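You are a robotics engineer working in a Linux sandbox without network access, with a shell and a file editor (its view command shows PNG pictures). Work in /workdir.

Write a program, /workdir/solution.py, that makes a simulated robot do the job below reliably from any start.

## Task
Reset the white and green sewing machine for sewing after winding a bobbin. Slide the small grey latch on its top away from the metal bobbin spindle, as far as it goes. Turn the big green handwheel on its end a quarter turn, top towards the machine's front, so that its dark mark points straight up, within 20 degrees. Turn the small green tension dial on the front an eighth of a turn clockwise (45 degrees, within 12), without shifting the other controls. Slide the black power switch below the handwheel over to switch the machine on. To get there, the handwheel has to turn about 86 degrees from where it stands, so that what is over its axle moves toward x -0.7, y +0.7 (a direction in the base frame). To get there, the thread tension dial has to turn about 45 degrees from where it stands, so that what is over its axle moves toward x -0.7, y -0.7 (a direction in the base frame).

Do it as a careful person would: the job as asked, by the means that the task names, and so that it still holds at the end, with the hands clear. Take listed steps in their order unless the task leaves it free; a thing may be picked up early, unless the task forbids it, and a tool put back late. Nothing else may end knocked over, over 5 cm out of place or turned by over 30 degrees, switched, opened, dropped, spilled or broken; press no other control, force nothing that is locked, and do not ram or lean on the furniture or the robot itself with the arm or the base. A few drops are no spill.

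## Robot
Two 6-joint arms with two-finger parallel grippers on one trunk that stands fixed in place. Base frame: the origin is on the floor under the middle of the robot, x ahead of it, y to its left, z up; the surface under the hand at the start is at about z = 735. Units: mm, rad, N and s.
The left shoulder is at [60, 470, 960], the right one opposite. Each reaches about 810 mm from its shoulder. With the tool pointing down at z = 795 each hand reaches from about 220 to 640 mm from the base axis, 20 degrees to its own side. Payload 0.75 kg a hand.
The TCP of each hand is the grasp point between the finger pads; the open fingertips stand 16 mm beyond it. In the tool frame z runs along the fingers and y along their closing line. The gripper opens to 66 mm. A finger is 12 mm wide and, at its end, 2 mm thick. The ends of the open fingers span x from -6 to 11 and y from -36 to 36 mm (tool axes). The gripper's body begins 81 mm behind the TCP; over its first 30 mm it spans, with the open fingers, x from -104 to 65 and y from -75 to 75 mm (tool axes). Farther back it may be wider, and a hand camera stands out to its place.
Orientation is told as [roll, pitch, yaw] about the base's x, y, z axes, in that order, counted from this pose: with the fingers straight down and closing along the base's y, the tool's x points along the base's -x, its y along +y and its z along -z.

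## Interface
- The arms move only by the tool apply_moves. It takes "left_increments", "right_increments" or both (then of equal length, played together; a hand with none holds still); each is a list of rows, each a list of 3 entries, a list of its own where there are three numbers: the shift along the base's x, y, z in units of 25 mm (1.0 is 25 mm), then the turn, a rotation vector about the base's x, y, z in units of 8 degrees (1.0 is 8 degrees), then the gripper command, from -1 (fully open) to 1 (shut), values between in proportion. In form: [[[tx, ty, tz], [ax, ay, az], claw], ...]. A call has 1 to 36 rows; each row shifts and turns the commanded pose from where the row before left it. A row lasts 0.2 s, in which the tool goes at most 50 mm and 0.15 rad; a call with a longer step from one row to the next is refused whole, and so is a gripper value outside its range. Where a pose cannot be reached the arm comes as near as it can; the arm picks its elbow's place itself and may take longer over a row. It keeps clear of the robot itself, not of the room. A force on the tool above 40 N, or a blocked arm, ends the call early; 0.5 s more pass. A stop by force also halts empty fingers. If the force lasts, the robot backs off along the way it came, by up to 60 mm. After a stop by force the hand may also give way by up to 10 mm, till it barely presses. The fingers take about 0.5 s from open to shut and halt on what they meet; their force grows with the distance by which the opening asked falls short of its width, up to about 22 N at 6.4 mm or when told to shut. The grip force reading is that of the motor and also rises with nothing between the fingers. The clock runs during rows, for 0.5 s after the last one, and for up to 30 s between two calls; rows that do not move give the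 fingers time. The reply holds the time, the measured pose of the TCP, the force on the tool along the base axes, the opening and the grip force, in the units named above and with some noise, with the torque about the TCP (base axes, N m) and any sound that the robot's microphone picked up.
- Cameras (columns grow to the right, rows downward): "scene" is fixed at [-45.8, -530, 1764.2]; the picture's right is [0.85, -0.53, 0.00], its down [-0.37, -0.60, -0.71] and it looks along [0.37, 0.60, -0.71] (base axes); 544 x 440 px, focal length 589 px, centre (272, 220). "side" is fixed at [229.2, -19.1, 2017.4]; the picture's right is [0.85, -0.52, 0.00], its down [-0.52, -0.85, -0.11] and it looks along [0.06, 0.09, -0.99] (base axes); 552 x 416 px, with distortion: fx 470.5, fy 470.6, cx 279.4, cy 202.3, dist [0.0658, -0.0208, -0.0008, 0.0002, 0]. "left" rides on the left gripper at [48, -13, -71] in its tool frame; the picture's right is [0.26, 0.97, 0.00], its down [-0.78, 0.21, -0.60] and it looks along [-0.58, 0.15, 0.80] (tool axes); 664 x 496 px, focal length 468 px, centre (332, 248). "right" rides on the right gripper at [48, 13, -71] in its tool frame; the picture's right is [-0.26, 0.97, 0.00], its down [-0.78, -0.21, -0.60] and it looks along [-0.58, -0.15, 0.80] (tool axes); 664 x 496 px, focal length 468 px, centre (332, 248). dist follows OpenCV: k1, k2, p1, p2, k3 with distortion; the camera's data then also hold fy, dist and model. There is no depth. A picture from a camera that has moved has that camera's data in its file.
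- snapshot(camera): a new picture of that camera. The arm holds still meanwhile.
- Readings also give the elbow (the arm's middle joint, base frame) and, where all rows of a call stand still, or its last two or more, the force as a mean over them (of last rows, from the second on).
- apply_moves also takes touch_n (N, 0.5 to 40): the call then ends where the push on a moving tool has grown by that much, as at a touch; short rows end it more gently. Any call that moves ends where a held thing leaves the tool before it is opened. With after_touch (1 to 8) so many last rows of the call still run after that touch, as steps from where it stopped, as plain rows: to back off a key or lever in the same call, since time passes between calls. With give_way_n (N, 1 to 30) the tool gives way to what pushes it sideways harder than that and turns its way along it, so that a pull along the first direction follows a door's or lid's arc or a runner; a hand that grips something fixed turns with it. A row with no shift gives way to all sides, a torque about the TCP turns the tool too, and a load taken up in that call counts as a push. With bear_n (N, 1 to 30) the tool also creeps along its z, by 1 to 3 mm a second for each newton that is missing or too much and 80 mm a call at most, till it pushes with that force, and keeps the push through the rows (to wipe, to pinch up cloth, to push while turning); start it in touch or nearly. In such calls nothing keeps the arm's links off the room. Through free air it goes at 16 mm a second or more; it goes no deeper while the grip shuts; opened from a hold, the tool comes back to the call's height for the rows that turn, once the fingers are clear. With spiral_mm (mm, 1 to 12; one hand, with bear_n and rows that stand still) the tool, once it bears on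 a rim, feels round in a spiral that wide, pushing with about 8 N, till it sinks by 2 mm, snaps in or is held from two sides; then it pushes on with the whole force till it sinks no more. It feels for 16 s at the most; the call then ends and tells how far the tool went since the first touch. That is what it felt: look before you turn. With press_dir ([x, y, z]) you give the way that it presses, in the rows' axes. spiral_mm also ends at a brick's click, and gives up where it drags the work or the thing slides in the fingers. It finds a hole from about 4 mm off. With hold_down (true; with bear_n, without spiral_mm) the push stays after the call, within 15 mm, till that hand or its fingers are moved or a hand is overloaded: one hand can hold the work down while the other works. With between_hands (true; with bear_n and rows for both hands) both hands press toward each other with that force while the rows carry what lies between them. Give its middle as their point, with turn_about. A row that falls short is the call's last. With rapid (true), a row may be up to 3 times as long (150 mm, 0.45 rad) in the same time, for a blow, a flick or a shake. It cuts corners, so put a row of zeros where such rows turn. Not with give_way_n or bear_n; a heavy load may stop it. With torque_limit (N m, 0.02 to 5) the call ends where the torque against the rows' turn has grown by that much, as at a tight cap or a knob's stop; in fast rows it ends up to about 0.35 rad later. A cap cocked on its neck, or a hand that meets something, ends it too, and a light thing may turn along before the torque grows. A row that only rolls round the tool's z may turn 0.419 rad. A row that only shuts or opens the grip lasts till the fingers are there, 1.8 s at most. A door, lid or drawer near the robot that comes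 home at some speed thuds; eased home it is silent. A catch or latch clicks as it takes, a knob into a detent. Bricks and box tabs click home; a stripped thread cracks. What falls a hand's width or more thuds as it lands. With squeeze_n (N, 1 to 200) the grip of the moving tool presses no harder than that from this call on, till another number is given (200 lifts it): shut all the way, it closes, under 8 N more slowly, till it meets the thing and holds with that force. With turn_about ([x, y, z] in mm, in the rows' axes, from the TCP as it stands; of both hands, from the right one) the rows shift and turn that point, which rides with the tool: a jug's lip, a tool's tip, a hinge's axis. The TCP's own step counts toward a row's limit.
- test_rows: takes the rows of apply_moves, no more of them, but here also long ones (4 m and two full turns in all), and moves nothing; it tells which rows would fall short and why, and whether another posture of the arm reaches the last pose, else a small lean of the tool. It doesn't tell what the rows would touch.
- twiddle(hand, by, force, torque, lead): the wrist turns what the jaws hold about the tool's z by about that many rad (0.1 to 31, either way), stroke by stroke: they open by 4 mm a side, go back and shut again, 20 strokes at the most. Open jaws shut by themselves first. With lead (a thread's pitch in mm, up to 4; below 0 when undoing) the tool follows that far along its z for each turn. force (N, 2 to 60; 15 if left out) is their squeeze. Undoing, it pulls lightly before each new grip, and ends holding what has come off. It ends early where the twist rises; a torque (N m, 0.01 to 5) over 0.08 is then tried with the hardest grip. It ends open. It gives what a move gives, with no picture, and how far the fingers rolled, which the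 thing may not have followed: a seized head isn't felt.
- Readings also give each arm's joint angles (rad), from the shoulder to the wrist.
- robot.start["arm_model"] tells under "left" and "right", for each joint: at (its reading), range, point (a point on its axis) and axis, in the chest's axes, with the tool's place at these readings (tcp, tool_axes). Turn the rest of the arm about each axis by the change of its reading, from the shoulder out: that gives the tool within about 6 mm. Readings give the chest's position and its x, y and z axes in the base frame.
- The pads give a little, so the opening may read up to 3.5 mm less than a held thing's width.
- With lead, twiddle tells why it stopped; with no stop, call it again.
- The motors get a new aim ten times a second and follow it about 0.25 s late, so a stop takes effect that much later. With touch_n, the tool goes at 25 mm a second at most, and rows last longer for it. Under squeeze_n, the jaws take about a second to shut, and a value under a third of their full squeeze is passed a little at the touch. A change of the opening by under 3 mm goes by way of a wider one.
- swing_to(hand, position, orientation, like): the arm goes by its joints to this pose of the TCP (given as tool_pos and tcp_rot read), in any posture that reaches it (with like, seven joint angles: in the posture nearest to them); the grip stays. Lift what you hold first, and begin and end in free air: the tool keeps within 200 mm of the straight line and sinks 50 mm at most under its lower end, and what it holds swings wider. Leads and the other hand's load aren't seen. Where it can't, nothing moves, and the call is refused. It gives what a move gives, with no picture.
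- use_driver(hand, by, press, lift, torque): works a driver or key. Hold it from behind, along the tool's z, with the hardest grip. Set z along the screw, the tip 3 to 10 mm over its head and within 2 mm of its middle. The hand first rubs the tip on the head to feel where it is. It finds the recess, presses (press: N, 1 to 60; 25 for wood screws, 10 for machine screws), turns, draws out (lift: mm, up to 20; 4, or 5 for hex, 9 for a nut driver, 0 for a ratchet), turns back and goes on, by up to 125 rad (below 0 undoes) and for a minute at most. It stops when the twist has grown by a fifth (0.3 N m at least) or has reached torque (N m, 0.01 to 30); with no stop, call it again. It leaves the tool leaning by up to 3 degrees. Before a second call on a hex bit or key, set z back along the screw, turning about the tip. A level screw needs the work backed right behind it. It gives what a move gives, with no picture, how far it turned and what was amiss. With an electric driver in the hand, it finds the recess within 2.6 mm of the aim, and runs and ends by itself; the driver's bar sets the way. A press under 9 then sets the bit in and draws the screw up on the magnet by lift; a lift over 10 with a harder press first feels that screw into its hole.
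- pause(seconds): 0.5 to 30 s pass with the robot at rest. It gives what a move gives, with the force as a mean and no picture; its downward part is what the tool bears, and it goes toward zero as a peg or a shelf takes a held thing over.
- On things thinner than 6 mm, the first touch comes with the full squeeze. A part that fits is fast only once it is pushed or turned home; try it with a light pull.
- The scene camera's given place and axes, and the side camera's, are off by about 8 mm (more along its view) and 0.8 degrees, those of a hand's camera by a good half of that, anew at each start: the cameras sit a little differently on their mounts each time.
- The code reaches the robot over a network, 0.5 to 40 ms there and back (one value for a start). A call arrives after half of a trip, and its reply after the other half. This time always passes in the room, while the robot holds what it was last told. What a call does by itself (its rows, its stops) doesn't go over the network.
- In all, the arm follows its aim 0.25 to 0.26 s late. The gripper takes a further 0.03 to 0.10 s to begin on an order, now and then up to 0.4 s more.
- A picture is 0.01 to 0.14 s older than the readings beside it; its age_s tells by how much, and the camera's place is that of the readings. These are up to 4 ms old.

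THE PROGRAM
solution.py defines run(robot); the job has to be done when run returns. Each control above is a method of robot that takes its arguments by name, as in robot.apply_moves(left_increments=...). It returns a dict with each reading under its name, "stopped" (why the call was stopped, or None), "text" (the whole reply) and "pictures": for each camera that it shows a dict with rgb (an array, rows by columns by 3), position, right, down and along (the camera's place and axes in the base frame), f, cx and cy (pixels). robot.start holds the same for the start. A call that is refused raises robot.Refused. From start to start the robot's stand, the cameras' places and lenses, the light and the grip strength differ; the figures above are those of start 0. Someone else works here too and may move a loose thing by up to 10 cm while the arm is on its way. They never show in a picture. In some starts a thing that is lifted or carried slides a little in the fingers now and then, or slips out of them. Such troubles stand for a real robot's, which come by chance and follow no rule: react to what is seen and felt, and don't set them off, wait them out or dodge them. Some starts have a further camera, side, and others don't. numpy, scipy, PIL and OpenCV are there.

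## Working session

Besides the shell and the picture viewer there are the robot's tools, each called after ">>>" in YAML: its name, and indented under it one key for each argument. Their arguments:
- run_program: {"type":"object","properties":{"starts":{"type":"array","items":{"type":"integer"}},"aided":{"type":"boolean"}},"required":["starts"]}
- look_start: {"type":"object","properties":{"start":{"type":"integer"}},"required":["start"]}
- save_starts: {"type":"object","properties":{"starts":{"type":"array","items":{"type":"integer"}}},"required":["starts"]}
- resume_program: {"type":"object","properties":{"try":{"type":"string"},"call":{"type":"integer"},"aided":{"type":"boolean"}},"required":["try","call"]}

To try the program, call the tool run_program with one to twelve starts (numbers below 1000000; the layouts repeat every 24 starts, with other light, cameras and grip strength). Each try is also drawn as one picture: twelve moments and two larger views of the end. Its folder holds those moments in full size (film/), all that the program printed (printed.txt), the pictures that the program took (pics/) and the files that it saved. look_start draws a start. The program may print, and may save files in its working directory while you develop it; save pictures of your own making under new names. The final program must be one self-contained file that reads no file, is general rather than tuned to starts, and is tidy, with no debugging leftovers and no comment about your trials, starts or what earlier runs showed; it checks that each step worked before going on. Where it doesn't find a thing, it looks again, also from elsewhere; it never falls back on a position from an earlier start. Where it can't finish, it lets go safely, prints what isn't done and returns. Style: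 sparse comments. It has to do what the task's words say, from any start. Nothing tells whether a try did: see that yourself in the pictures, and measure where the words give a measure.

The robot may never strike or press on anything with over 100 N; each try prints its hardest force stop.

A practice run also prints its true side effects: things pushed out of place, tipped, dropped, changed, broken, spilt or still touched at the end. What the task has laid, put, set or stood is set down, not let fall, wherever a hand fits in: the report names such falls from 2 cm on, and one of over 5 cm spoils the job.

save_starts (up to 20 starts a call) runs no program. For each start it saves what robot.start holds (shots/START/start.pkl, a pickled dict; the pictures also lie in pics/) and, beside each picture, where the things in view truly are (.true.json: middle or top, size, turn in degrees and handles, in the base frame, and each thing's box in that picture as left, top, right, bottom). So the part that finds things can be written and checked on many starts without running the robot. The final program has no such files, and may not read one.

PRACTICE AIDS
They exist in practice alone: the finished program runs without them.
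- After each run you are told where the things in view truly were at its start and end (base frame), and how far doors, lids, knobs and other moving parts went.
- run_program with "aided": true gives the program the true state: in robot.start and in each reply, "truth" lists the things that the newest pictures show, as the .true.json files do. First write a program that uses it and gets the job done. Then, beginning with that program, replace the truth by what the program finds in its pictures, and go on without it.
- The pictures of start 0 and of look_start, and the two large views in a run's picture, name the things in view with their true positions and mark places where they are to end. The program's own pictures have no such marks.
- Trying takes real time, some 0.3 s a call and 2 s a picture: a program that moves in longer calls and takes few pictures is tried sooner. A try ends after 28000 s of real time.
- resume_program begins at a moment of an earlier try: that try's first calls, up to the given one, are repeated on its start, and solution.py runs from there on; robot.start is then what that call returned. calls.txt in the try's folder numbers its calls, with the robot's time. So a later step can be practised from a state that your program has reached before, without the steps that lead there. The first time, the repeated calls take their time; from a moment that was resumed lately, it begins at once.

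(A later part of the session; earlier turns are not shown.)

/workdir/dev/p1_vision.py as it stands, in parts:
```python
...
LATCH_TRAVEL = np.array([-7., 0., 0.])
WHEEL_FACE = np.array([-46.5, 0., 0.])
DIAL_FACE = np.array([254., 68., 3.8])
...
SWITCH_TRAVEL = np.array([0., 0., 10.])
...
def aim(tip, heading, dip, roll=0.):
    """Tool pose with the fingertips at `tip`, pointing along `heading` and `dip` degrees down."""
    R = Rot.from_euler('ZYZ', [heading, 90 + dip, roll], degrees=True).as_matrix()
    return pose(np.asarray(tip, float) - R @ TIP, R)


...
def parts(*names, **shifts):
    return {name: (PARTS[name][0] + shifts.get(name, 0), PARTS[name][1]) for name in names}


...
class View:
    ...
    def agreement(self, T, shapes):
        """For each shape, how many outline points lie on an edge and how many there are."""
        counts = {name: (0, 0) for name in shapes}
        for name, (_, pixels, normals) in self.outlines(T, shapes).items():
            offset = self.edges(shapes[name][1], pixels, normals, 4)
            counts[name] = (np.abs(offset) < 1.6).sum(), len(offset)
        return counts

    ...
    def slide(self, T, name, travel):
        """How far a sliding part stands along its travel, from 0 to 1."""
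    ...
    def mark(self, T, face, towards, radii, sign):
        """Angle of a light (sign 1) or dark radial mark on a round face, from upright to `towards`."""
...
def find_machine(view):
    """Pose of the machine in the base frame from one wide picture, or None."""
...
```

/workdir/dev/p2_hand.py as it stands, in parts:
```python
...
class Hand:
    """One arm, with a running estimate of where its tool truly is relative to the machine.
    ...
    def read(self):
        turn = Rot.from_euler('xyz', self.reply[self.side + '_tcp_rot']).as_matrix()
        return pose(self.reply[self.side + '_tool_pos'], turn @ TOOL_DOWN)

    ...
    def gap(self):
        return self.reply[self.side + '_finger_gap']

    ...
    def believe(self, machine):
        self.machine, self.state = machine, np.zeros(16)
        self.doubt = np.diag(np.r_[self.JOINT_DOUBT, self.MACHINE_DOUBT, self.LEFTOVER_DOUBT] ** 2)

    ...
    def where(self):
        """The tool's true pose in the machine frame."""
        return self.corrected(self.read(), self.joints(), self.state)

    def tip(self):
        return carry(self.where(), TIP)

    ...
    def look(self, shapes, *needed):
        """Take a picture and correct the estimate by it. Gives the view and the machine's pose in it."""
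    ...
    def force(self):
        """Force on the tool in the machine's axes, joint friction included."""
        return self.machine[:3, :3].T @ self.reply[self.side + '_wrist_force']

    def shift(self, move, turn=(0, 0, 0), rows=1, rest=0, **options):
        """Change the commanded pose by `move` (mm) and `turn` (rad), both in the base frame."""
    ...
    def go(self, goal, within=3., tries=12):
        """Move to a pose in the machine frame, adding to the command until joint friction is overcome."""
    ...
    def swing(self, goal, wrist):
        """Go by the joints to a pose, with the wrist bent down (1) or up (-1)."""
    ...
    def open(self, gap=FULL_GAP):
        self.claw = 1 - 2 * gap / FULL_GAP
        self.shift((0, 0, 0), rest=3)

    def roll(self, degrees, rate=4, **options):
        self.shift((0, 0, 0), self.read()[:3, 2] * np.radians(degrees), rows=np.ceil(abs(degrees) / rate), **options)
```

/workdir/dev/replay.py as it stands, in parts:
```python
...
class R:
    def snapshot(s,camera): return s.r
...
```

```bash
cd /workdir; cat > dev/p3_task.py <<'E'


# ---------------------------------------------------------------- the job

TOP = ('cover', 'wheel', 'latch')
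FRONT = ('cover', 'dial', 'needle key', 'start key')
END_VIEW = aim([-150, 10, -105], 0, 25)

def push(hand, direction, steps, size):
    start = hand.where()
    for k in range(steps):
        hand.shift(hand.machine[:3, :3] @ direction * size)

def run(robot):
    M = find_machine(View(robot.start['pictures']['scene']))
    right, left = Hand(robot, 'right'), Hand(robot, 'left')
    right.believe(M); left.believe(M)
    h = right
    note('latch')
    h.go(aim([-195, 0, 155], 0, 58), 10, 1)
    v, T = h.look(parts(*TOP), 'wheel', 'cover')
    h.go(aim([-92, 0, 146], 0, 52), 8)
    v, T = h.look(parts(*TOP), 'latch', 'cover'); note(v.slide(T, 'latch', LATCH_TRAVEL))
    h.go(aim([-40, 0, 105], 0, 45), 3)
    v, T = h.look(parts(*TOP), 'latch', 'cover'); note(v.slide(T, 'latch', LATCH_TRAVEL))
    h.go(aim([7, 0, 78], 0, 45), 3)
    h.go(aim([1, 0, 70], 0, 45), 1.2)
    h.open(0)
    robot.snapshot(camera='right')
    push(h, np.array([-1, 0, 0.]), 12, 1.5)
    robot.snapshot(camera='right')
    h.open(50)
    h.go(aim([-25, 0, 100], 0, 45), 8)
    h.open()
    h.go(aim([-92, 0, 146], 0, 52), 3)
    v, T = h.look(parts('cover', 'wheel'), 'cover'); note(v.slide(T, 'latch', LATCH_TRAVEL))
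    note('wheel')
    h.go(aim([-160, 0, 120], 0, 52), 10)
    h.swing(END_VIEW, -1)
    v, T = h.look(parts('cover', 'wheel', 'switch'), 'wheel'); note(v.mark(T, WHEEL_FACE, [0, 1, 0], (21, 32), -1))
    h.go(aim([-100, 0, -2], 0, 0, 0), 5)
    h.go(aim([-75, 0, -2], 0, 0, 0), 3)
    h.roll(43, 8)
    v, T = h.look(parts('cover', 'wheel'), 'wheel'); note(v.mark(T, WHEEL_FACE, [0, 1, 0], (21, 32), -1))
    h.open(52)
    def on_axis(x, roll):
        G = aim([x, 0, 0], 0, 0, roll); G[1:3, 3] = 0; return G
    h.go(on_axis(-60, 43), 2)
    h.go(on_axis(-52, 43), 1.2)
    push(h, np.array([1, 0, 0.]), 8, 1.5)
    robot.snapshot(camera='right')
    for k in range(4): h.roll(-21.5)
    v, T = h.look(parts('cover', 'wheel'), 'wheel'); note(v.mark(T, WHEEL_FACE, [0, 1, 0], (21, 32), -1))
    push(h, np.array([-1, 0, 0.]), 6, 5)
    h.go(on_axis(-90, -43), 5)
    h.open()
    h.go(END_VIEW, 5)
    v, T = h.look(parts('cover', 'wheel', 'switch'), 'wheel'); note(v.mark(T, WHEEL_FACE, [0, 1, 0], (21, 32), -1))
    note('dial')
    h = left
    h.go(aim([254, 215, 155], -80, 60), 10, 1)
    v, T = h.look(parts(*FRONT), 'dial')
    h.swing(aim([254, 160, 10], -90, 10), -1)
    v, T = h.look(parts(*FRONT), 'dial'); note(v.mark(T, DIAL_FACE, [-1, 0, 0], (8, 13), 1))
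    h.go(aim([254, 95, 4], -90, 0, -22), 3)
    v, T = h.look(parts(*FRONT), 'dial'); note(v.mark(T, DIAL_FACE, [-1, 0, 0], (8, 13), 1))
    h.go(aim([254, 76, 3], -90, 0, -22), 1.5)
    h.go(aim([254, 60, 3], -90, 0, -22), 1.2)
    h.open(0)
    v, T = h.look(parts(*FRONT), 'dial'); note(v.mark(T, DIAL_FACE, [-1, 0, 0], (8, 13), 1))
    for k in range(3): h.roll(15, 3)
    v, T = h.look(parts(*FRONT), 'dial'); note(v.mark(T, DIAL_FACE, [-1, 0, 0], (8, 13), 1))
    h.open()
    push(h, np.array([0, 1, 0.]), 6, 5)
    h.go(aim([254, 160, 10], -90, 10), 5)
    v, T = h.look(parts(*FRONT), 'dial'); note(v.mark(T, DIAL_FACE, [-1, 0, 0], (8, 13), 1))
    note('switch')
    h = right
    h.go(aim([-65, 26, -130], 0, 15), 3)
    v, T = h.look(parts('wheel', 'switch'), 'switch')
    h.go(aim([-40, 26, -141], 0, 12), 2)
    h.go(aim([-23, 26, -139], 0, 12), 1.2)
    h.go(aim([-23, 26, -136], 0, 12), 1.2)
    h.open(0)
    robot.snapshot(camera='right')
    push(h, np.array([0, 0, 1.]), 14, 2.5)
    robot.snapshot(camera='right')
    h.open(50)
    push(h, np.array([-1, 0, 0.]), 6, 5)
    h.open()
    h.go(END_VIEW, 5)
    v, T = h.look(parts('cover', 'wheel'), 'wheel'); note(v.slide(T, 'switch', SWITCH_TRAVEL))
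E
cat > dev/p9_debug.py <<'E'


# ---- development only
import pickle as _pk, sys as _sys
np.set_printoptions(precision=1, suppress=True, linewidth=200)
_F = open('trace.txt', 'w'); _LOOKS = []; _N = [0]; _NOW = {}
def note(*a): print('#', *a, file=_F, flush=True)
def _tr(r):
    for t in r.get('truth') or []:
        for k in ('latch', 'handwheel', 'tension', 'power'):
            if k in t['name']: _NOW[k] = t['now']
    return ' '.join(str(v) for v in _NOW.values())
class _Proxy:
    def __init__(s, r): s.r = r; s.start = r.start; s.Refused = r.Refused; _tr(r.start)
    def __getattr__(s, n):
        f = getattr(s.r, n)
        def g(*a, **k):
            _N[0] += 1; r = f(*a, **k); _tr(r); s.last = r; return r
        return g
def _wrap(name):
    f = getattr(Hand, name)
    def g(h, *a, **k):
        try: return f(h, *a, **k)
        finally:
            if h.state is not None:
                W = h.where(); r = h.reply; extra = r['text'].split('time:')[0].strip()[:150] + ' '.join(l for l in r['text'].split('\n') if 'sound' in l or 'heard' in l)
                cmd = h.machine[:3, :3].T @ a[0] if name == 'shift' else ''
                print(_N[0], h.side[0], name, cmd, 'tip', h.tip(), 'rot', np.degrees([np.arctan2(W[1, 2], W[0, 2]), -np.arcsin(W[2, 2]), np.arctan2(W[2, 1], -W[2, 0])]), 'F', h.force(), 'Mz %.2f' % (h.read()[:3, 2] @ r[h.side + '_moment']), 'gap', h.gap(), '|', _tr({}), extra, file=_F, flush=True)
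    setattr(Hand, name, g)
for _n in ('shift', 'swing_to'): _wrap(_n)
_look = Hand.look
def _lk(h, shapes, *needed, **k):
    a = h.where(); out = None
    try:
        out = _look(h, shapes, *needed, **k); return out
    finally:
        b = h.where()
        _LOOKS.append(dict(n=_N[0], side=h.side, pic=h.robot.last['pictures'][h.side], reply={k: v for k, v in h.reply.items() if k != 'pictures'}, T=out and out[1], before=a, mount=h.mount, shapes=shapes, now=dict(_NOW)))
        print(_N[0], h.side[0], 'look', (b - a)[:3, 3], np.degrees(Rot.from_matrix(b[:3, :3] @ a[:3, :3].T).as_rotvec()), out and ' '.join('%s %d/%d' % (k, *v) for k, v in out[0].agreement(out[1], shapes).items()), file=_F, flush=True)
_run = run
def run(robot):
    try: _run(_Proxy(robot))
    finally: _pk.dump(_LOOKS, open('looks.pkl', 'wb'))
E
cat > dev/mk.sh <<'E'
#!/bin/bash
cd /workdir; cat dev/p1_vision.py dev/p2_hand.py dev/p3_task.py > solution.py
[ "$1" = final ] || cat dev/p9_debug.py >> solution.py
python3 -m py_compile solution.py
E
chmod +x dev/mk.sh; dev/mk.sh
```

```text
(no output)
```

>>> run_program:
  starts: [0]
  aided: true

```text
start 0: the program crashed; ended at 30 s after 32 calls; force stops 1, the hardest at 40 N; side effects: winder latch is still touched; picture: runs/006_start0/film.png
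truly, at the start (base frame, mm): bobbin winder latch middle [430.0, -30.0, 1027.0], slid to 7.0 (shut 0.0, open 7.0); handwheel middle [405.0, -54.0, 957.0], turned to 273.7 degrees (shut 0.0, open 360.0); thread tension dial middle [565.0, 194.0, 961.0], turned to -0.0 degrees (shut -120.0, open 120.0); sewing machine power switch middle [394.0, -29.0, 821.0], slid to -0.0 (shut 0.0, open 10.0); speed slider middle [456.0, 83.0, 814.0], slid to 0.0 (shut 0.0, open 58.0); embroidery hoop middle [377.0, -541.0, 739.0], turned 55.0 degrees; bobbin middle [441.0, -415.0, 741.0], turned -45.0 degrees; bobbin middle [417.0, -375.0, 741.0], turned -45.0 degrees
truly, at the end (base frame, mm): bobbin winder latch middle [425.0, -35.0, 1027.0], slid to -0.0 (shut 0.0, open 7.0); handwheel middle [405.0, -54.0, 957.0], turned to 273.7 degrees (shut 0.0, open 360.0); thread tension dial middle [565.0, 194.0, 961.0], turned to -0.0 degrees (shut -120.0, open 120.0); sewing machine power switch middle [394.0, -29.0, 821.0], slid to -0.0 (shut 0.0, open 10.0); speed slider middle [456.0, 83.0, 814.0], slid to 0.0 (shut 0.0, open 58.0); bobbin winder shaft middle [443.0, -16.0, 1023.0], turned to -0.0 degrees (shut 0.0, open 360.0); sewing machine middle [560.0, 150.0, 884.0], turned -135.0 degrees; lilac sample middle [606.0, 191.0, 852.0]; foot pedal middle [602.0, 185.0, 830.0], turned -123.0 degrees
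truly, parts that move: bobbin winder latch slides from 0 (shut) to 7 (open) mm: 7 at the start, -0 to 7 on the way, -0 at the end; handwheel turns from 0 (shut) to 360 (open) degrees: 273.7 at the start, 273.7 to 273.7 on the way, 273.7 at the end; thread tension dial turns from -120 (shut) to 120 (open) degrees: -0 at the start, -0 to -0 on the way, -0 at the end; sewing machine power switch slides from 0 (shut) to 10 (open) mm: -0 at the start, -0 to -0 on the way, -0 at the end; speed slider slides from 0 (shut) to 58 (open) mm: 0 at the start, 0 to 0 on the way, 0 at the end; bobbin winder shaft turns from 0 (shut) to 360 (open) degrees: -0 at the start, -0 to -0 on the way, -0 at the end
Traceback (most recent call last):
  File "solution.py", line 654, in run
    try: _run(_Proxy(robot))
         ~~~~^^^^^^^^^^^^^^^
  File "solution.py", line 550, in run
    push(h, np.array([-1, 0, 0.]), 12, 1.5)
    ~~~~^^^^^^^^^^^^^^^^^^^^^^^^^^^^^^^^^^^
  File "solution.py", line 532, in push
    hand.shift(hand.machine[:3, :3] @ direction * size)
    ~~~~~~~~~~^^^^^^^^^^^^^^^^^^^^^^^^^^^^^^^^^^^^^^^^^
  File "solution.py", line 635, in g
    try: return f(h, *a, **k)
                ~^^^^^^^^^^^^
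  File "solution.py", line 480, in shift
    raise Setback('the %s arm was stopped: %s' % (self.side, self.reply['stopped']))
<run_path>.Setback: the right arm was stopped: stopped in row 1 (right hand): the force on the tool passed its limit at 40 N (the readings are from after the stop); the commanded pose is now the measured one
```

```bash
cd /workdir && ls dev runs && cat dev/p1_vision.py
```

```text
dev:
G.pkl
ba.py
base0.py
fing.py
geo.py
kin.py
mk.sh
mont.py
mounts.pkl
p1_vision.py
p2_hand.py
p3_task.py
p9_debug.py
replay.py
t1.py
t2.py
t3.py
t4.py
t5.py
t6.py
t7.py
vis0.py

runs:
002_start1
004_start0
005_start0
005_start1
005_start2
006_start0
"""Reset the sewing machine: bobbin latch, handwheel, tension dial, power switch.

A fixed camera finds the machine roughly. Each hand then fits an outline model of it to
its own pictures and steers by that fit, since the joints alone are not exact enough.

Machine frame (mm): origin on the handwheel's axis under the latch, x along the machine
away from the wheel, y towards the front, z up.
"""
import itertools

import cv2
import numpy as np
from numpy.linalg import inv, norm
from scipy.ndimage import map_coordinates
from scipy.optimize import least_squares
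from scipy.spatial.transform import Rotation as Rot

TABLE_Z = 735
AXLE_HEIGHT = 222
TOOL_DOWN = np.diag([-1., 1., -1.])
FULL_GAP = 66
TIP = np.array([2., 0., 16.])

LATCH = np.array([0., 0., 70.])
LATCH_TRAVEL = np.array([-7., 0., 0.])
WHEEL_FACE = np.array([-46.5, 0., 0.])
DIAL_FACE = np.array([254., 68., 3.8])
SWITCH = np.array([-24.7, 26., -136.])
SWITCH_TRAVEL = np.array([0., 0., 10.])


class Setback(Exception):
    """A step did not go as it should."""


# ---------------------------------------------------------------- geometry

def pose(position, rotation):
    T = np.eye(4)
    T[:3, :3], T[:3, 3] = rotation, position
    return T


def nudge(twist):
    return pose(twist[:3], Rot.from_rotvec(twist[3:6]).as_matrix())


def twist_of(T):
    return np.r_[T[:3, 3], Rot.from_matrix(T[:3, :3]).as_rotvec()]


def carry(T, points):
    return points @ T[:3, :3].T + T[:3, 3]


def spread(mm, degrees):
    return np.diag(np.r_[[mm] * 3, [np.radians(degrees)] * 3] ** 2)


def aim(tip, heading, dip, roll=0.):
    """Tool pose with the fingertips at `tip`, pointing along `heading` and `dip` degrees down."""
    R = Rot.from_euler('ZYZ', [heading, 90 + dip, roll], degrees=True).as_matrix()
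    return pose(np.asarray(tip, float) - R @ TIP, R)


def block(centre, half, radius, flat_foot=False):
    a = np.radians(np.arange(0, 91, 18))
    octant = np.array([(np.cos(p) * np.cos(e), np.sin(p) * np.cos(e), np.sin(e))
                       for p in a for e in a[:-1]] + [(0, 0, 1)])
    corners = []
    for sign in itertools.product((-1, 1), repeat=3):
        points = np.array(half) - radius + octant * radius
        if flat_foot and sign[2] < 0:
            points[:, 2] = half[2]
        corners.append(points * sign)
    return np.vstack(corners) + centre


def drum(face, axis, length, radius, chamfer):
    t = np.linspace(0, 2 * np.pi, 48, endpoint=False)
    ring = np.outer(np.cos(t), [0, 0, 1]) + np.outer(np.sin(t), np.cross(axis, [0, 0, 1]))
    levels = ((0, radius - chamfer), (chamfer, radius), (length, radius))
    return np.vstack([face + np.multiply(axis, depth) + ring * r for depth, r in levels])


def fingers(gap, back):
    """Both fingers from their tips to `back` along the tool's z."""
    k = (16 - back) / 36
    tip = [(x, y, 16) for x in (-3, 7) for y in (.1, 1.7)]
    root = [(x, y, back) for x in (-3 - 12.3 * k, 7 + 7.3 * k) for y in (.1 + 3.2 * k, 1.7 + 15.4 * k)]
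    one = np.array(tip + root) + [0, gap / 2, 0]
    return {'finger+': (one, 'dark'), 'finger-': (one * [1, -1, 1], 'dark')}


# Convex parts, each with the shade that sets it off from what is around it.
PARTS = {
    'cover': (block([202.6, -2.4, 52.45], [222.9, 48.5, 9.65], 9.6, True), 'green'),
    'wheel': (drum(WHEEL_FACE, [1, 0, 0], 23.7, 36.3, 1.3), 'green'),
    'latch': (block(LATCH, [5.6, 9.9, 8.6], 3.8), 'grey'),
    'switch': (block(SWITCH, [4.3, 8.7, 7.2], .7), 'dark'),
    'dial': (drum(DIAL_FACE, [0, -1, 0], 11, 18.3, .5), 'green'),
    'needle key': (block([313.8, 56.5, -9], [7.7, 1.5, 7.8], .7), 'dark'),
    'start key': (block([343.8, 56.5, -9], [9.9, 1.5, 10], .7), 'green'),
}


def parts(*names, **shifts):
    return {name: (PARTS[name][0] + shifts.get(name, 0), PARTS[name][1]) for name in names}


# ---------------------------------------------------------------- pictures

class View:
    def __init__(self, picture):
        self.size = np.array(picture['rgb'].shape[1::-1])
        self.focal = np.array([picture['f'], picture.get('fy', picture['f'])])
        self.centre = np.array([picture['cx'], picture['cy']]) - .5
        self.dist = picture.get('dist')
        axes = np.c_[picture['right'], picture['down'], picture['along']]
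        self.camera = pose(picture['position'], Rot.from_matrix(axes).as_matrix())
        self.hidden = np.zeros(self.size[::-1], np.float32)

        image = cv2.GaussianBlur(picture['rgb'].astype(np.float32), (0, 0), .8)
        some = image[::4, ::4].reshape(-1, 3)
        level, top = some.mean(1), some.max(1)
        pale = (level > 60) & (top < 250) & (some.min(1) > .68 * top) & (some[:, 0] > .9 * some[:, 1])
        white = np.median(some[pale] / level[pale, None], 0) if pale.sum() > 200 else 1.
        r, g, b = np.moveaxis(image / white, 2, 0)
        self.light = (r + g + b) / 3
        green = np.clip((2.5 * (g - b) + 4 * (g - r)) / (self.light + 20), 0, 1)
        self.shade = {'green': green, 'grey': 1 - green, 'dark': -np.log(self.light + 25)}

    def project(self, points):
        p = points[..., :2] / np.maximum(points[..., 2:], 1.)
        if self.dist is not None:
            k1, k2, p1, p2, k3 = self.dist
            x, y = p[..., 0], p[..., 1]
            r2 = np.minimum(x * x + y * y, 1.)
            k = 1 + r2 * (k1 + r2 * (k2 + r2 * k3))
            p = np.stack([x * k + 2 * p1 * x * y + p2 * (r2 + 2 * x * x),
                          y * k + 2 * p2 * x * y + p1 * (r2 + 2 * y * y)], -1)
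        return p * self.focal + self.centre

    def sample(self, image, pixels):
        return map_coordinates(image, [pixels[..., 1], pixels[..., 0]], order=1, mode='nearest')

    def shows(self, pixels):
        return ((pixels > 4) & (pixels < self.size - 5)).all(-1) & (self.sample(self.hidden, pixels) < .5)

    def hide(self, T, shapes):
        mask = np.zeros(self.size[::-1], np.uint8)
        for points, _ in shapes.values():
            pixels = np.round(self.project(carry(T, points))).astype(np.int32)
            cv2.fillConvexPoly(mask, cv2.convexHull(pixels), 1)
        self.hidden = cv2.dilate(mask, np.ones((15, 15), np.uint8)).astype(np.float32)

    def outlines(self, T, shapes, step=5):
        """Model points, pixels and outward normals along the visible outline of each shape."""
        found, hulls = {}, {}
        for name, (points, _) in shapes.items():
            local = carry(T, points)
            if local[:, 2].min() < 5:
                continue
            flat = self.project(local)
            hull = cv2.convexHull(flat.astype(np.float32), returnPoints=False)[:, 0]
            hulls[name] = flat[hull].astype(np.float32)
            sides = np.roll(flat[hull], -1, 0) - flat[hull]
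            lengths = norm(sides, axis=1)
            run = np.r_[0, np.cumsum(lengths)]
            at = np.arange(step / 2, min(run[-1], 8000), step)
            k = np.searchsorted(run, at) - 1
            i, j, t = hull[k], np.roll(hull, -1)[k], (at - run[k]) / lengths[k]
            t = (t * local[i, 2] / (t * local[i, 2] + (1 - t) * local[j, 2]))[:, None]
            model = points[i] * (1 - t) + points[j] * t
            normals = np.c_[sides[k, 1], -sides[k, 0]] / lengths[k, None]
            found[name] = model, self.project(carry(T, model)), normals
        for name, (model, pixels, normals) in list(found.items()):
            keep = self.shows(pixels)
            foot = shapes[name][0][:, 2].min()
            if name.startswith('finger'):
                keep &= model[:, 2] > foot + 3
            if name == 'cover':
                if inv(T)[2, 3] < foot + 25:
                    keep &= model[:, 2] > foot + 6
                for other in set(hulls) - {name}:
                    keep[keep] = [cv2.pointPolygonTest(hulls[other], tuple(p), True) < -3 for p in pixels[keep]]
            found[name] = model[keep], pixels[keep], normals[keep]
        return {name: outline for name, outline in found.items() if len(outline[0])}

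    def edges(self, shade, pixels, normals, reach):
        """Distance along each normal to the best edge within reach; nan where there is none."""
        s = np.arange(-reach - 2, reach + 2.1, .5)
        line = pixels[:, None] + s[:, None] * normals[:, None]
        value, light = self.sample(self.shade[shade], line), self.sample(self.light, line)
        drop = (value[:, :-8] - value[:, 8:] + value[:, 2:-6] - value[:, 6:-2]) / 2
        s = s[4:-4]
        score = np.maximum(drop, 0) * (np.abs(light[:, 3:-5] - light[:, 5:-3]) + 3) ** .7
        score *= np.exp(-.5 * (s / reach) ** 2)
        row, k = np.arange(len(score)), np.clip(score.argmax(1), 1, len(s) - 2)
        a, b, c = score[row, k - 1], score[row, k], score[row, k + 1]
        offset = s[k] + np.clip(.25 * (a - c) / np.minimum(a - 2 * b + c, -1e-9), -.5, .5)
        return np.where(drop[row, k] > .22, offset, np.nan)

    def agreement(self, T, shapes):
        """For each shape, how many outline points lie on an edge and how many there are."""
        counts = {name: (0, 0) for name in shapes}
        for name, (_, pixels, normals) in self.outlines(T, shapes).items():
            offset = self.edges(shapes[name][1], pixels, normals, 4)
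            counts[name] = (np.abs(offset) < 1.6).sum(), len(offset)
        return counts

    def guesses(self, T, shapes, span, count=3):
        """Small turns of the camera that bring the outlines onto likely places."""
        outlines = self.outlines(T, shapes, 7)
        if not outlines:
            return []
        grid = np.arange(-span, span + 1, 3.)
        shifts = np.stack(np.meshgrid(grid, grid), -1)
        score = np.zeros(shifts.shape[:2], np.float32)
        for name, (_, pixels, normals) in outlines.items():
            soft = cv2.GaussianBlur(self.shade[shapes[name][1]], (0, 0), 3)
            p = pixels + shifts[:, :, None]
            drop = np.clip(self.sample(soft, p - 5 * normals) - self.sample(soft, p + 5 * normals), 0, .7)
            score += (drop * self.shows(p)).sum(-1) / len(pixels) ** .5
        peaks = score == cv2.dilate(score, np.ones((7, 7), np.uint8))
        middle = np.vstack([outline[1] for outline in outlines.values()]).mean(0)
        turns = []
        for shift in shifts[peaks][np.argsort(-score[peaks])[:count]]:
            a, b = (np.r_[(p - self.centre) / self.focal, 1] for p in (middle, middle + shift))
            turns.append(np.r_[0, 0, 0, np.cross(a, b) / norm(a) / norm(b)])
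        return turns

    def refine(self, T, shapes, prior, twist, reaches):
        information = inv(prior)
        for reach in reaches:
            rows = []
            for name, (model, pixels, normals) in self.outlines(nudge(twist) @ T, shapes).items():
                offset = self.edges(shapes[name][1], pixels, normals, reach)
                rows.append(np.c_[model, pixels + offset[:, None] * normals, normals][np.isfinite(offset)])
            if not sum(map(len, rows)):
                break
            model, pixels, normals = np.split(np.vstack(rows), [3, 5], 1)

            def miss(x):
                return ((self.project(carry(nudge(x) @ T, model)) - pixels) * normals).sum(1)

            scale = max(reach / 3, .8)
            for _ in range(5):
                r = miss(twist)
                J = np.array([miss(twist + e) - r for e in np.eye(6) * 1e-5]).T / 1e-5
                weighted = J.T * (.15 / (scale ** 2 + r ** 2))
                information = weighted @ J + inv(prior)
                twist = twist - np.linalg.solve(information, weighted @ r + inv(prior) @ twist)
        return twist, inv(information)

    def fit(self, T, shapes, prior, span, reaches=(16, 12, 8, 5, 3, 3)):
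        """Best correction to the model's pose T in the camera, with its covariance and agreement."""
        best = None
        for start in [np.zeros(6)] + self.guesses(T, shapes, span):
            twist, covariance = self.refine(T, shapes, prior, start, reaches)
            counts = self.agreement(nudge(twist) @ T, shapes)
            score = sum(good - .3 * total for good, total in counts.values()) - .3 * twist @ inv(prior) @ twist
            if best is None or score > best[0]:
                best = score, twist, covariance, counts
        return best[1:]

    def slide(self, T, name, travel):
        """How far a sliding part stands along its travel, from 0 to 1."""
        shade, best = PARTS[name][1], (.4, None)
        for share in np.arange(-.3, 1.31, .025):
            outline = self.outlines(T, parts(name, **{name: share * travel}), 3).get(name)
            if outline and len(outline[0]) > 15:
                offset = self.edges(shade, outline[1], outline[2], 4)
                score = np.nansum(1 / (1 + (offset / 2) ** 2)) / len(offset)
                if score > best[0]:
                    best = score, share
        return best[1]

    def mark(self, T, face, towards, radii, sign):
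        """Angle of a light (sign 1) or dark radial mark on a round face, from upright to `towards`."""
        angles = np.arange(-180, 180)
        rays = np.outer(np.cos(np.radians(angles)), [0, 0, 1]) + np.outer(np.sin(np.radians(angles)), towards)
        pixels = self.project(carry(T, face + rays[:, None] * np.linspace(*radii, 16)[:, None]))
        seen = self.shows(pixels).all(1)
        if seen.sum() < 90:
            return None
        value = sign * np.log(self.sample(self.light, pixels) + 10)
        value -= np.median(value[seen], 0)
        bar = np.where(seen, np.percentile(value, 15, 1), 0)
        near = (bar.argmax() + np.arange(-14, 15)) % 360
        weight = np.maximum(bar[near] - bar.max() / 2, 0)
        if bar.max() < .12 or not seen[near[weight > 0]].all():
            return None
        return wrap(angles[bar.argmax()] + np.average(np.arange(-14, 15), weights=weight))


def wrap(degrees):
    return (degrees + 180) % 360 - 180


def matches(counts, name, least=.5):
    good, total = counts[name]
    return good >= 8 and good >= least * total


def upright(x, y, heading):
    return pose([x, y, TABLE_Z + AXLE_HEIGHT], Rot.from_euler('z', heading).as_matrix())


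def candidates(view, count=4):
    """Places on the table where the green in a picture looks like the cover and the wheel."""
    cell = 8
    x, y = np.meshgrid(np.arange(0, 1100, cell), np.arange(-800, 800, cell), indexing='ij')
    layers = []
    for height in (57, 0):
        local = carry(inv(view.camera), np.stack([x, y, x * 0 + TABLE_Z + AXLE_HEIGHT + height], -1))
        pixels = view.project(local)
        green = np.minimum(2 * view.sample(view.shade['green'], pixels), 1)
        layers.append((green * (view.shows(pixels) & (local[..., 2] > 50))).astype(np.float32))
    dx, dy = np.meshgrid(*[np.arange(-60, 61) * cell] * 2, indexing='ij')
    found = []
    for heading in np.radians(np.arange(0, 360, 4)):
        along = dx * np.cos(heading) + dy * np.sin(heading)
        across = np.abs(dy * np.cos(heading) - dx * np.sin(heading))
        cover = (along > -20) & (along < 425) & (across < 48)
        around = (along > -50) & (along < 455) & (across < 85) & ~cover
        wheel = (along > -48) & (along < -24) & (across < 32)
        beside = (along > -75) & (along < -24) & (across < 60) & ~wheel
        score = sum(weight * cv2.filter2D(layer, -1, (inner / inner.sum() - outer / outer.sum()).astype(np.float32),
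                                          borderType=cv2.BORDER_CONSTANT)
                    for layer, inner, outer, weight in zip(layers, (cover, wheel), (around, beside), (1, .25)))
        k = score.argmax()
        found.append((score.flat[k], x.flat[k], y.flat[k], heading))
    chosen = []
    for score, *place in sorted(found, reverse=True):
        if score > .2 and all(abs(wrap(np.degrees(place[2] - other[2]))) > 15 for other in chosen):
            chosen.append(place)
    return [upright(*place) for place in chosen[:count]]


def find_machine(view):
    """Pose of the machine in the base frame from one wide picture, or None."""
    shapes = parts('cover', 'wheel', 'dial')
    best = (0, None)
    for place in candidates(view):
        T = inv(view.camera) @ place
        on_table = np.array([twist_of(T @ nudge(e * 1e-3) @ inv(T)) / 1e-3 for e in np.eye(6)[[0, 1, 5]]]).T
        prior = on_table @ np.diag([30., 30., .06]) ** 2 @ on_table.T + spread(5, .6)
        twist, _, counts = view.fit(T, shapes, prior, 15, (8, 6, 4, 3, 3))
        score = sum(good for good, _ in counts.values())
        if score > best[0] and matches(counts, 'cover', .4) and matches(counts, 'wheel', .3):
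            step = np.diag([30., 30., .06]) ** 2 @ on_table.T @ inv(prior) @ twist
            best = score, place @ nudge([step[0], step[1], 0, 0, 0, step[2]])
    return best[1]
```

```bash
cd /workdir && cat dev/p2_hand.py dev/p3_task.py dev/p9_debug.py dev/mk.sh
```

```text
# ---------------------------------------------------------------- arms

class Hand:
    """One arm, with a running estimate of where its tool truly is relative to the machine.

    The estimate's state: six joint offsets, the machine's x, y, z and heading, and a
    leftover twist of the tool.
    """

    JOINT_DOUBT = np.radians([.8, .8, .8, 2.5, 1.5, 3.5])
    MACHINE_DOUBT = np.array([12, 12, 5, .02])
    LEFTOVER_DOUBT = np.array([3, 3, 3, .01, .01, .01])

    def __init__(self, robot, side):
        self.robot, self.side, self.reply = robot, side, robot.start
        model = robot.start['arm_model'][side]
        limits = np.array(model['range'])
        self.moving = limits[:, 1] > limits[:, 0]
        self.limits = limits[self.moving]
        self.zero, self.axes, self.pivots = (np.array(model[k])[self.moving] for k in ('at', 'axis', 'point'))
        self.flange = pose(model['tcp'], Rot.from_matrix(np.transpose(model['tool_axes'])).as_matrix())
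        self.chest = pose(robot.start['chest position'], np.transpose(robot.start['chest axes']))
        self.home = self.read(), self.joints()
        self.claw = -1.
        first = View(robot.start['pictures'][side])
        self.given_mount = self.mount = inv(self.read()) @ first.camera
        self.backdrop, self.calibrated = robot.start['pictures'][side]['rgb'], False
        self.machine = self.state = self.doubt = None

    def read(self):
        turn = Rot.from_euler('xyz', self.reply[self.side + '_tcp_rot']).as_matrix()
        return pose(self.reply[self.side + '_tool_pos'], turn @ TOOL_DOWN)

    def joints(self):
        return np.array(self.reply[self.side + '_joint angles'])[self.moving]

    def gap(self):
        return self.reply[self.side + '_finger_gap']

    def forward(self, joints):
        T = self.chest
        for axis, pivot, angle in zip(self.axes, self.pivots, joints - self.zero):
            R = Rot.from_rotvec(axis * angle).as_matrix()
            T = T @ pose(pivot - R @ pivot, R)
        return T @ self.flange

    def inverse(self, T, seed):
        low, high = self.limits.T
        solved = least_squares(lambda q: twist_of(inv(T) @ self.forward(q)) * [1, 1, 1, 200, 200, 200],
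                               np.clip(seed, low + .1, high - .1), bounds=(low + .05, high - .05))
        if norm(solved.fun) > 5:
            raise Setback('the machine is out of reach')
        return solved.x

    def believe(self, machine):
        self.machine, self.state = machine, np.zeros(16)
        self.doubt = np.diag(np.r_[self.JOINT_DOUBT, self.MACHINE_DOUBT, self.LEFTOVER_DOUBT] ** 2)

    def loosen(self, amount):
        growth = np.r_[self.JOINT_DOUBT, np.zeros(4), 2 * self.LEFTOVER_DOUBT] * amount
        self.doubt = self.doubt + np.diag(growth ** 2)

    def corrected(self, reading, joints, state):
        machine = self.machine @ nudge(np.r_[state[6:9], 0, 0, state[9]])
        return inv(machine) @ reading @ inv(self.forward(joints)) @ self.forward(joints + state[:6]) @ nudge(state[10:])

    def where(self):
        """The tool's true pose in the machine frame."""
        return self.corrected(self.read(), self.joints(), self.state)

    def tip(self):
        return carry(self.where(), TIP)

    def calibrate(self, picture):
        """Find the camera's true place on the hand from the outline of the open fingers."""
        self.backdrop = np.maximum(self.backdrop, picture['rgb'])
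        view, shapes = View({**picture, 'rgb': self.backdrop}), fingers(FULL_GAP, -20)
        twist, _, counts = view.fit(inv(self.given_mount), shapes, spread(5, .35), 45, (35, 25, 15, 8, 4, 3))
        if not all(matches(counts, name, .75) for name in shapes):
            raise Setback('the %s camera does not show its fingers well' % self.side)
        self.mount, self.calibrated = self.given_mount @ inv(nudge(twist)), True

    def look(self, shapes, *needed):
        """Take a picture and correct the estimate by it. Gives the view and the machine's pose in it."""
        picture = self.robot.snapshot(camera=self.side)['pictures'][self.side]
        if not self.calibrated:
            self.calibrate(picture)
        view = View(picture)
        view.hide(inv(self.mount), fingers(max(self.gap(), 0), -60))
        self.loosen(.12)

        def seen(state):
            return inv(self.corrected(self.read(), self.joints(), state) @ self.mount)

        T = seen(self.state)
        J = np.array([twist_of(seen(self.state + e) @ inv(T)) for e in np.eye(16) * 1e-5]).T / 1e-5
        prior = J @ self.doubt @ J.T
        middle = carry(T, shapes[needed[0]][0].mean(0))
        ray = np.c_[np.eye(3), np.cross(np.eye(3), middle).T][:2]
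        span = np.clip(3.5 * view.focal[0] * np.trace(ray @ prior @ ray.T) ** .5 / norm(middle), 30, 150)
        twist, covariance, counts = view.fit(T, shapes, prior, span)
        for name in needed:
            if not matches(counts, name):
                raise Setback('the %s is not seen where it should be' % name)
        gain = self.doubt @ J.T @ inv(prior)
        self.doubt = self.doubt - gain @ (prior - covariance) @ gain.T
        self.state = self.state + gain @ twist
        T = nudge(twist) @ T
        self.state[10:] = twist_of(nudge(self.state[10:]) @ inv(self.where()) @ inv(self.mount @ T))
        return view, T

    def force(self):
        """Force on the tool in the machine's axes, joint friction included."""
        return self.machine[:3, :3].T @ self.reply[self.side + '_wrist_force']

    def shift(self, move, turn=(0, 0, 0), rows=1, rest=0, **options):
        """Change the commanded pose by `move` (mm) and `turn` (rad), both in the base frame."""
        rows = int(max(rows, np.ceil(norm(move) / 30), np.ceil(norm(turn) / .12)))
        plan = [[list(np.divide(move, 25 * rows)), list(np.degrees(turn) / (8 * rows)), self.claw]] * rows
        plan += [[[0, 0, 0], [0, 0, 0], self.claw]] * rest
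        for k in range(0, len(plan), 36):
            self.reply = self.robot.apply_moves(**{self.side + '_increments': plan[k:k + 36]}, **options)
            if self.reply['stopped']:
                raise Setback('the %s arm was stopped: %s' % (self.side, self.reply['stopped']))

    def way_to(self, goal):
        now = self.read()
        then = now @ inv(self.where()) @ goal
        return then[:3, 3] - now[:3, 3], Rot.from_matrix(then[:3, :3] @ now[:3, :3].T).as_rotvec()

    def go(self, goal, within=3., tries=12):
        """Move to a pose in the machine frame, adding to the command until joint friction is overcome."""
        for _ in range(tries):
            move, turn = self.way_to(goal)
            if norm(move) < within and norm(turn) < within / 80:
                return True
            self.shift(move, turn, rows=2)
        return False

    def swing(self, goal, wrist):
        """Go by the joints to a pose, with the wrist bent down (1) or up (-1)."""
        seed = np.r_[self.joints()[:3], 0, .8 * wrist, 0]
        target = self.read() @ inv(self.where()) @ goal
        for _ in range(2):
            seed = self.inverse(target, seed)
            target = target @ inv(self.corrected(target, seed, self.state)) @ goal
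        self.swing_to(target, seed)

    def swing_to(self, target, joints):
        like = np.zeros(len(self.moving))
        like[self.moving] = joints
        turn = Rot.from_matrix(target[:3, :3] @ TOOL_DOWN).as_euler('xyz')
        self.reply = self.robot.swing_to(hand=self.side, position=list(target[:3, 3]),
                                         orientation=list(turn), like=list(like))
        if self.reply['stopped']:
            raise Setback('the %s arm was stopped: %s' % (self.side, self.reply['stopped']))
        self.loosen(.5)

    def open(self, gap=FULL_GAP):
        self.claw = 1 - 2 * gap / FULL_GAP
        self.shift((0, 0, 0), rest=3)

    def roll(self, degrees, rate=4, **options):
        self.shift((0, 0, 0), self.read()[:3, 2] * np.radians(degrees), rows=np.ceil(abs(degrees) / rate), **options)


# ---------------------------------------------------------------- the job

TOP = ('cover', 'wheel', 'latch')
FRONT = ('cover', 'dial', 'needle key', 'start key')
END_VIEW = aim([-150, 10, -105], 0, 25)

def push(hand, direction, steps, size):
    start = hand.where()
    for k in range(steps):
        hand.shift(hand.machine[:3, :3] @ direction * size)

def run(robot):
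    M = find_machine(View(robot.start['pictures']['scene']))
    right, left = Hand(robot, 'right'), Hand(robot, 'left')
    right.believe(M); left.believe(M)
    h = right
    note('latch')
    h.go(aim([-195, 0, 155], 0, 58), 10, 1)
    v, T = h.look(parts(*TOP), 'wheel', 'cover')
    h.go(aim([-92, 0, 146], 0, 52), 8)
    v, T = h.look(parts(*TOP), 'latch', 'cover'); note(v.slide(T, 'latch', LATCH_TRAVEL))
    h.go(aim([-40, 0, 105], 0, 45), 3)
    v, T = h.look(parts(*TOP), 'latch', 'cover'); note(v.slide(T, 'latch', LATCH_TRAVEL))
    h.go(aim([7, 0, 78], 0, 45), 3)
    h.go(aim([1, 0, 70], 0, 45), 1.2)
    h.open(0)
    robot.snapshot(camera='right')
    push(h, np.array([-1, 0, 0.]), 12, 1.5)
    robot.snapshot(camera='right')
    h.open(50)
    h.go(aim([-25, 0, 100], 0, 45), 8)
    h.open()
    h.go(aim([-92, 0, 146], 0, 52), 3)
    v, T = h.look(parts('cover', 'wheel'), 'cover'); note(v.slide(T, 'latch', LATCH_TRAVEL))
    note('wheel')
    h.go(aim([-160, 0, 120], 0, 52), 10)
    h.swing(END_VIEW, -1)
    v, T = h.look(parts('cover', 'wheel', 'switch'), 'wheel'); note(v.mark(T, WHEEL_FACE, [0, 1, 0], (21, 32), -1))
    h.go(aim([-100, 0, -2], 0, 0, 0), 5)
    h.go(aim([-75, 0, -2], 0, 0, 0), 3)
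    h.roll(43, 8)
    v, T = h.look(parts('cover', 'wheel'), 'wheel'); note(v.mark(T, WHEEL_FACE, [0, 1, 0], (21, 32), -1))
    h.open(52)
    def on_axis(x, roll):
        G = aim([x, 0, 0], 0, 0, roll); G[1:3, 3] = 0; return G
    h.go(on_axis(-60, 43), 2)
    h.go(on_axis(-52, 43), 1.2)
    push(h, np.array([1, 0, 0.]), 8, 1.5)
    robot.snapshot(camera='right')
    for k in range(4): h.roll(-21.5)
    v, T = h.look(parts('cover', 'wheel'), 'wheel'); note(v.mark(T, WHEEL_FACE, [0, 1, 0], (21, 32), -1))
    push(h, np.array([-1, 0, 0.]), 6, 5)
    h.go(on_axis(-90, -43), 5)
    h.open()
    h.go(END_VIEW, 5)
    v, T = h.look(parts('cover', 'wheel', 'switch'), 'wheel'); note(v.mark(T, WHEEL_FACE, [0, 1, 0], (21, 32), -1))
    note('dial')
    h = left
    h.go(aim([254, 215, 155], -80, 60), 10, 1)
    v, T = h.look(parts(*FRONT), 'dial')
    h.swing(aim([254, 160, 10], -90, 10), -1)
    v, T = h.look(parts(*FRONT), 'dial'); note(v.mark(T, DIAL_FACE, [-1, 0, 0], (8, 13), 1))
    h.go(aim([254, 95, 4], -90, 0, -22), 3)
    v, T = h.look(parts(*FRONT), 'dial'); note(v.mark(T, DIAL_FACE, [-1, 0, 0], (8, 13), 1))
    h.go(aim([254, 76, 3], -90, 0, -22), 1.5)
    h.go(aim([254, 60, 3], -90, 0, -22), 1.2)
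    h.open(0)
    v, T = h.look(parts(*FRONT), 'dial'); note(v.mark(T, DIAL_FACE, [-1, 0, 0], (8, 13), 1))
    for k in range(3): h.roll(15, 3)
    v, T = h.look(parts(*FRONT), 'dial'); note(v.mark(T, DIAL_FACE, [-1, 0, 0], (8, 13), 1))
    h.open()
    push(h, np.array([0, 1, 0.]), 6, 5)
    h.go(aim([254, 160, 10], -90, 10), 5)
    v, T = h.look(parts(*FRONT), 'dial'); note(v.mark(T, DIAL_FACE, [-1, 0, 0], (8, 13), 1))
    note('switch')
    h = right
    h.go(aim([-65, 26, -130], 0, 15), 3)
    v, T = h.look(parts('wheel', 'switch'), 'switch')
    h.go(aim([-40, 26, -141], 0, 12), 2)
    h.go(aim([-23, 26, -139], 0, 12), 1.2)
    h.go(aim([-23, 26, -136], 0, 12), 1.2)
    h.open(0)
    robot.snapshot(camera='right')
    push(h, np.array([0, 0, 1.]), 14, 2.5)
    robot.snapshot(camera='right')
    h.open(50)
    push(h, np.array([-1, 0, 0.]), 6, 5)
    h.open()
    h.go(END_VIEW, 5)
    v, T = h.look(parts('cover', 'wheel'), 'wheel'); note(v.slide(T, 'switch', SWITCH_TRAVEL))


# ---- development only
import pickle as _pk, sys as _sys
np.set_printoptions(precision=1, suppress=True, linewidth=200)
_F = open('trace.txt', 'w'); _LOOKS = []; _N = [0]; _NOW = {}
def note(*a): print('#', *a, file=_F, flush=True)
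def _tr(r):
    for t in r.get('truth') or []:
        for k in ('latch', 'handwheel', 'tension', 'power'):
            if k in t['name']: _NOW[k] = t['now']
    return ' '.join(str(v) for v in _NOW.values())
class _Proxy:
    def __init__(s, r): s.r = r; s.start = r.start; s.Refused = r.Refused; _tr(r.start)
    def __getattr__(s, n):
        f = getattr(s.r, n)
        def g(*a, **k):
            _N[0] += 1; r = f(*a, **k); _tr(r); s.last = r; return r
        return g
def _wrap(name):
    f = getattr(Hand, name)
    def g(h, *a, **k):
        try: return f(h, *a, **k)
        finally:
            if h.state is not None:
                W = h.where(); r = h.reply; extra = r['text'].split('time:')[0].strip()[:150] + ' '.join(l for l in r['text'].split('\n') if 'sound' in l or 'heard' in l)
                cmd = h.machine[:3, :3].T @ a[0] if name == 'shift' else ''
                print(_N[0], h.side[0], name, cmd, 'tip', h.tip(), 'rot', np.degrees([np.arctan2(W[1, 2], W[0, 2]), -np.arcsin(W[2, 2]), np.arctan2(W[2, 1], -W[2, 0])]), 'F', h.force(), 'Mz %.2f' % (h.read()[:3, 2] @ r[h.side + '_moment']), 'gap', h.gap(), '|', _tr({}), extra, file=_F, flush=True)
    setattr(Hand, name, g)
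for _n in ('shift', 'swing_to'): _wrap(_n)
_look = Hand.look
def _lk(h, shapes, *needed, **k):
    a = h.where(); out = None
    try:
        out = _look(h, shapes, *needed, **k); return out
    finally:
        b = h.where()
        _LOOKS.append(dict(n=_N[0], side=h.side, pic=h.robot.last['pictures'][h.side], reply={k: v for k, v in h.reply.items() if k != 'pictures'}, T=out and out[1], before=a, mount=h.mount, shapes=shapes, now=dict(_NOW)))
        print(_N[0], h.side[0], 'look', (b - a)[:3, 3], np.degrees(Rot.from_matrix(b[:3, :3] @ a[:3, :3].T).as_rotvec()), out and ' '.join('%s %d/%d' % (k, *v) for k, v in out[0].agreement(out[1], shapes).items()), file=_F, flush=True)
_run = run
def run(robot):
    try: _run(_Proxy(robot))
    finally: _pk.dump(_LOOKS, open('looks.pkl', 'wb'))
#!/bin/bash
cd /workdir; cat dev/p1_vision.py dev/p2_hand.py dev/p3_task.py > solution.py
[ "$1" = final ] || cat dev/p9_debug.py >> solution.py
python3 -m py_compile solution.py
```

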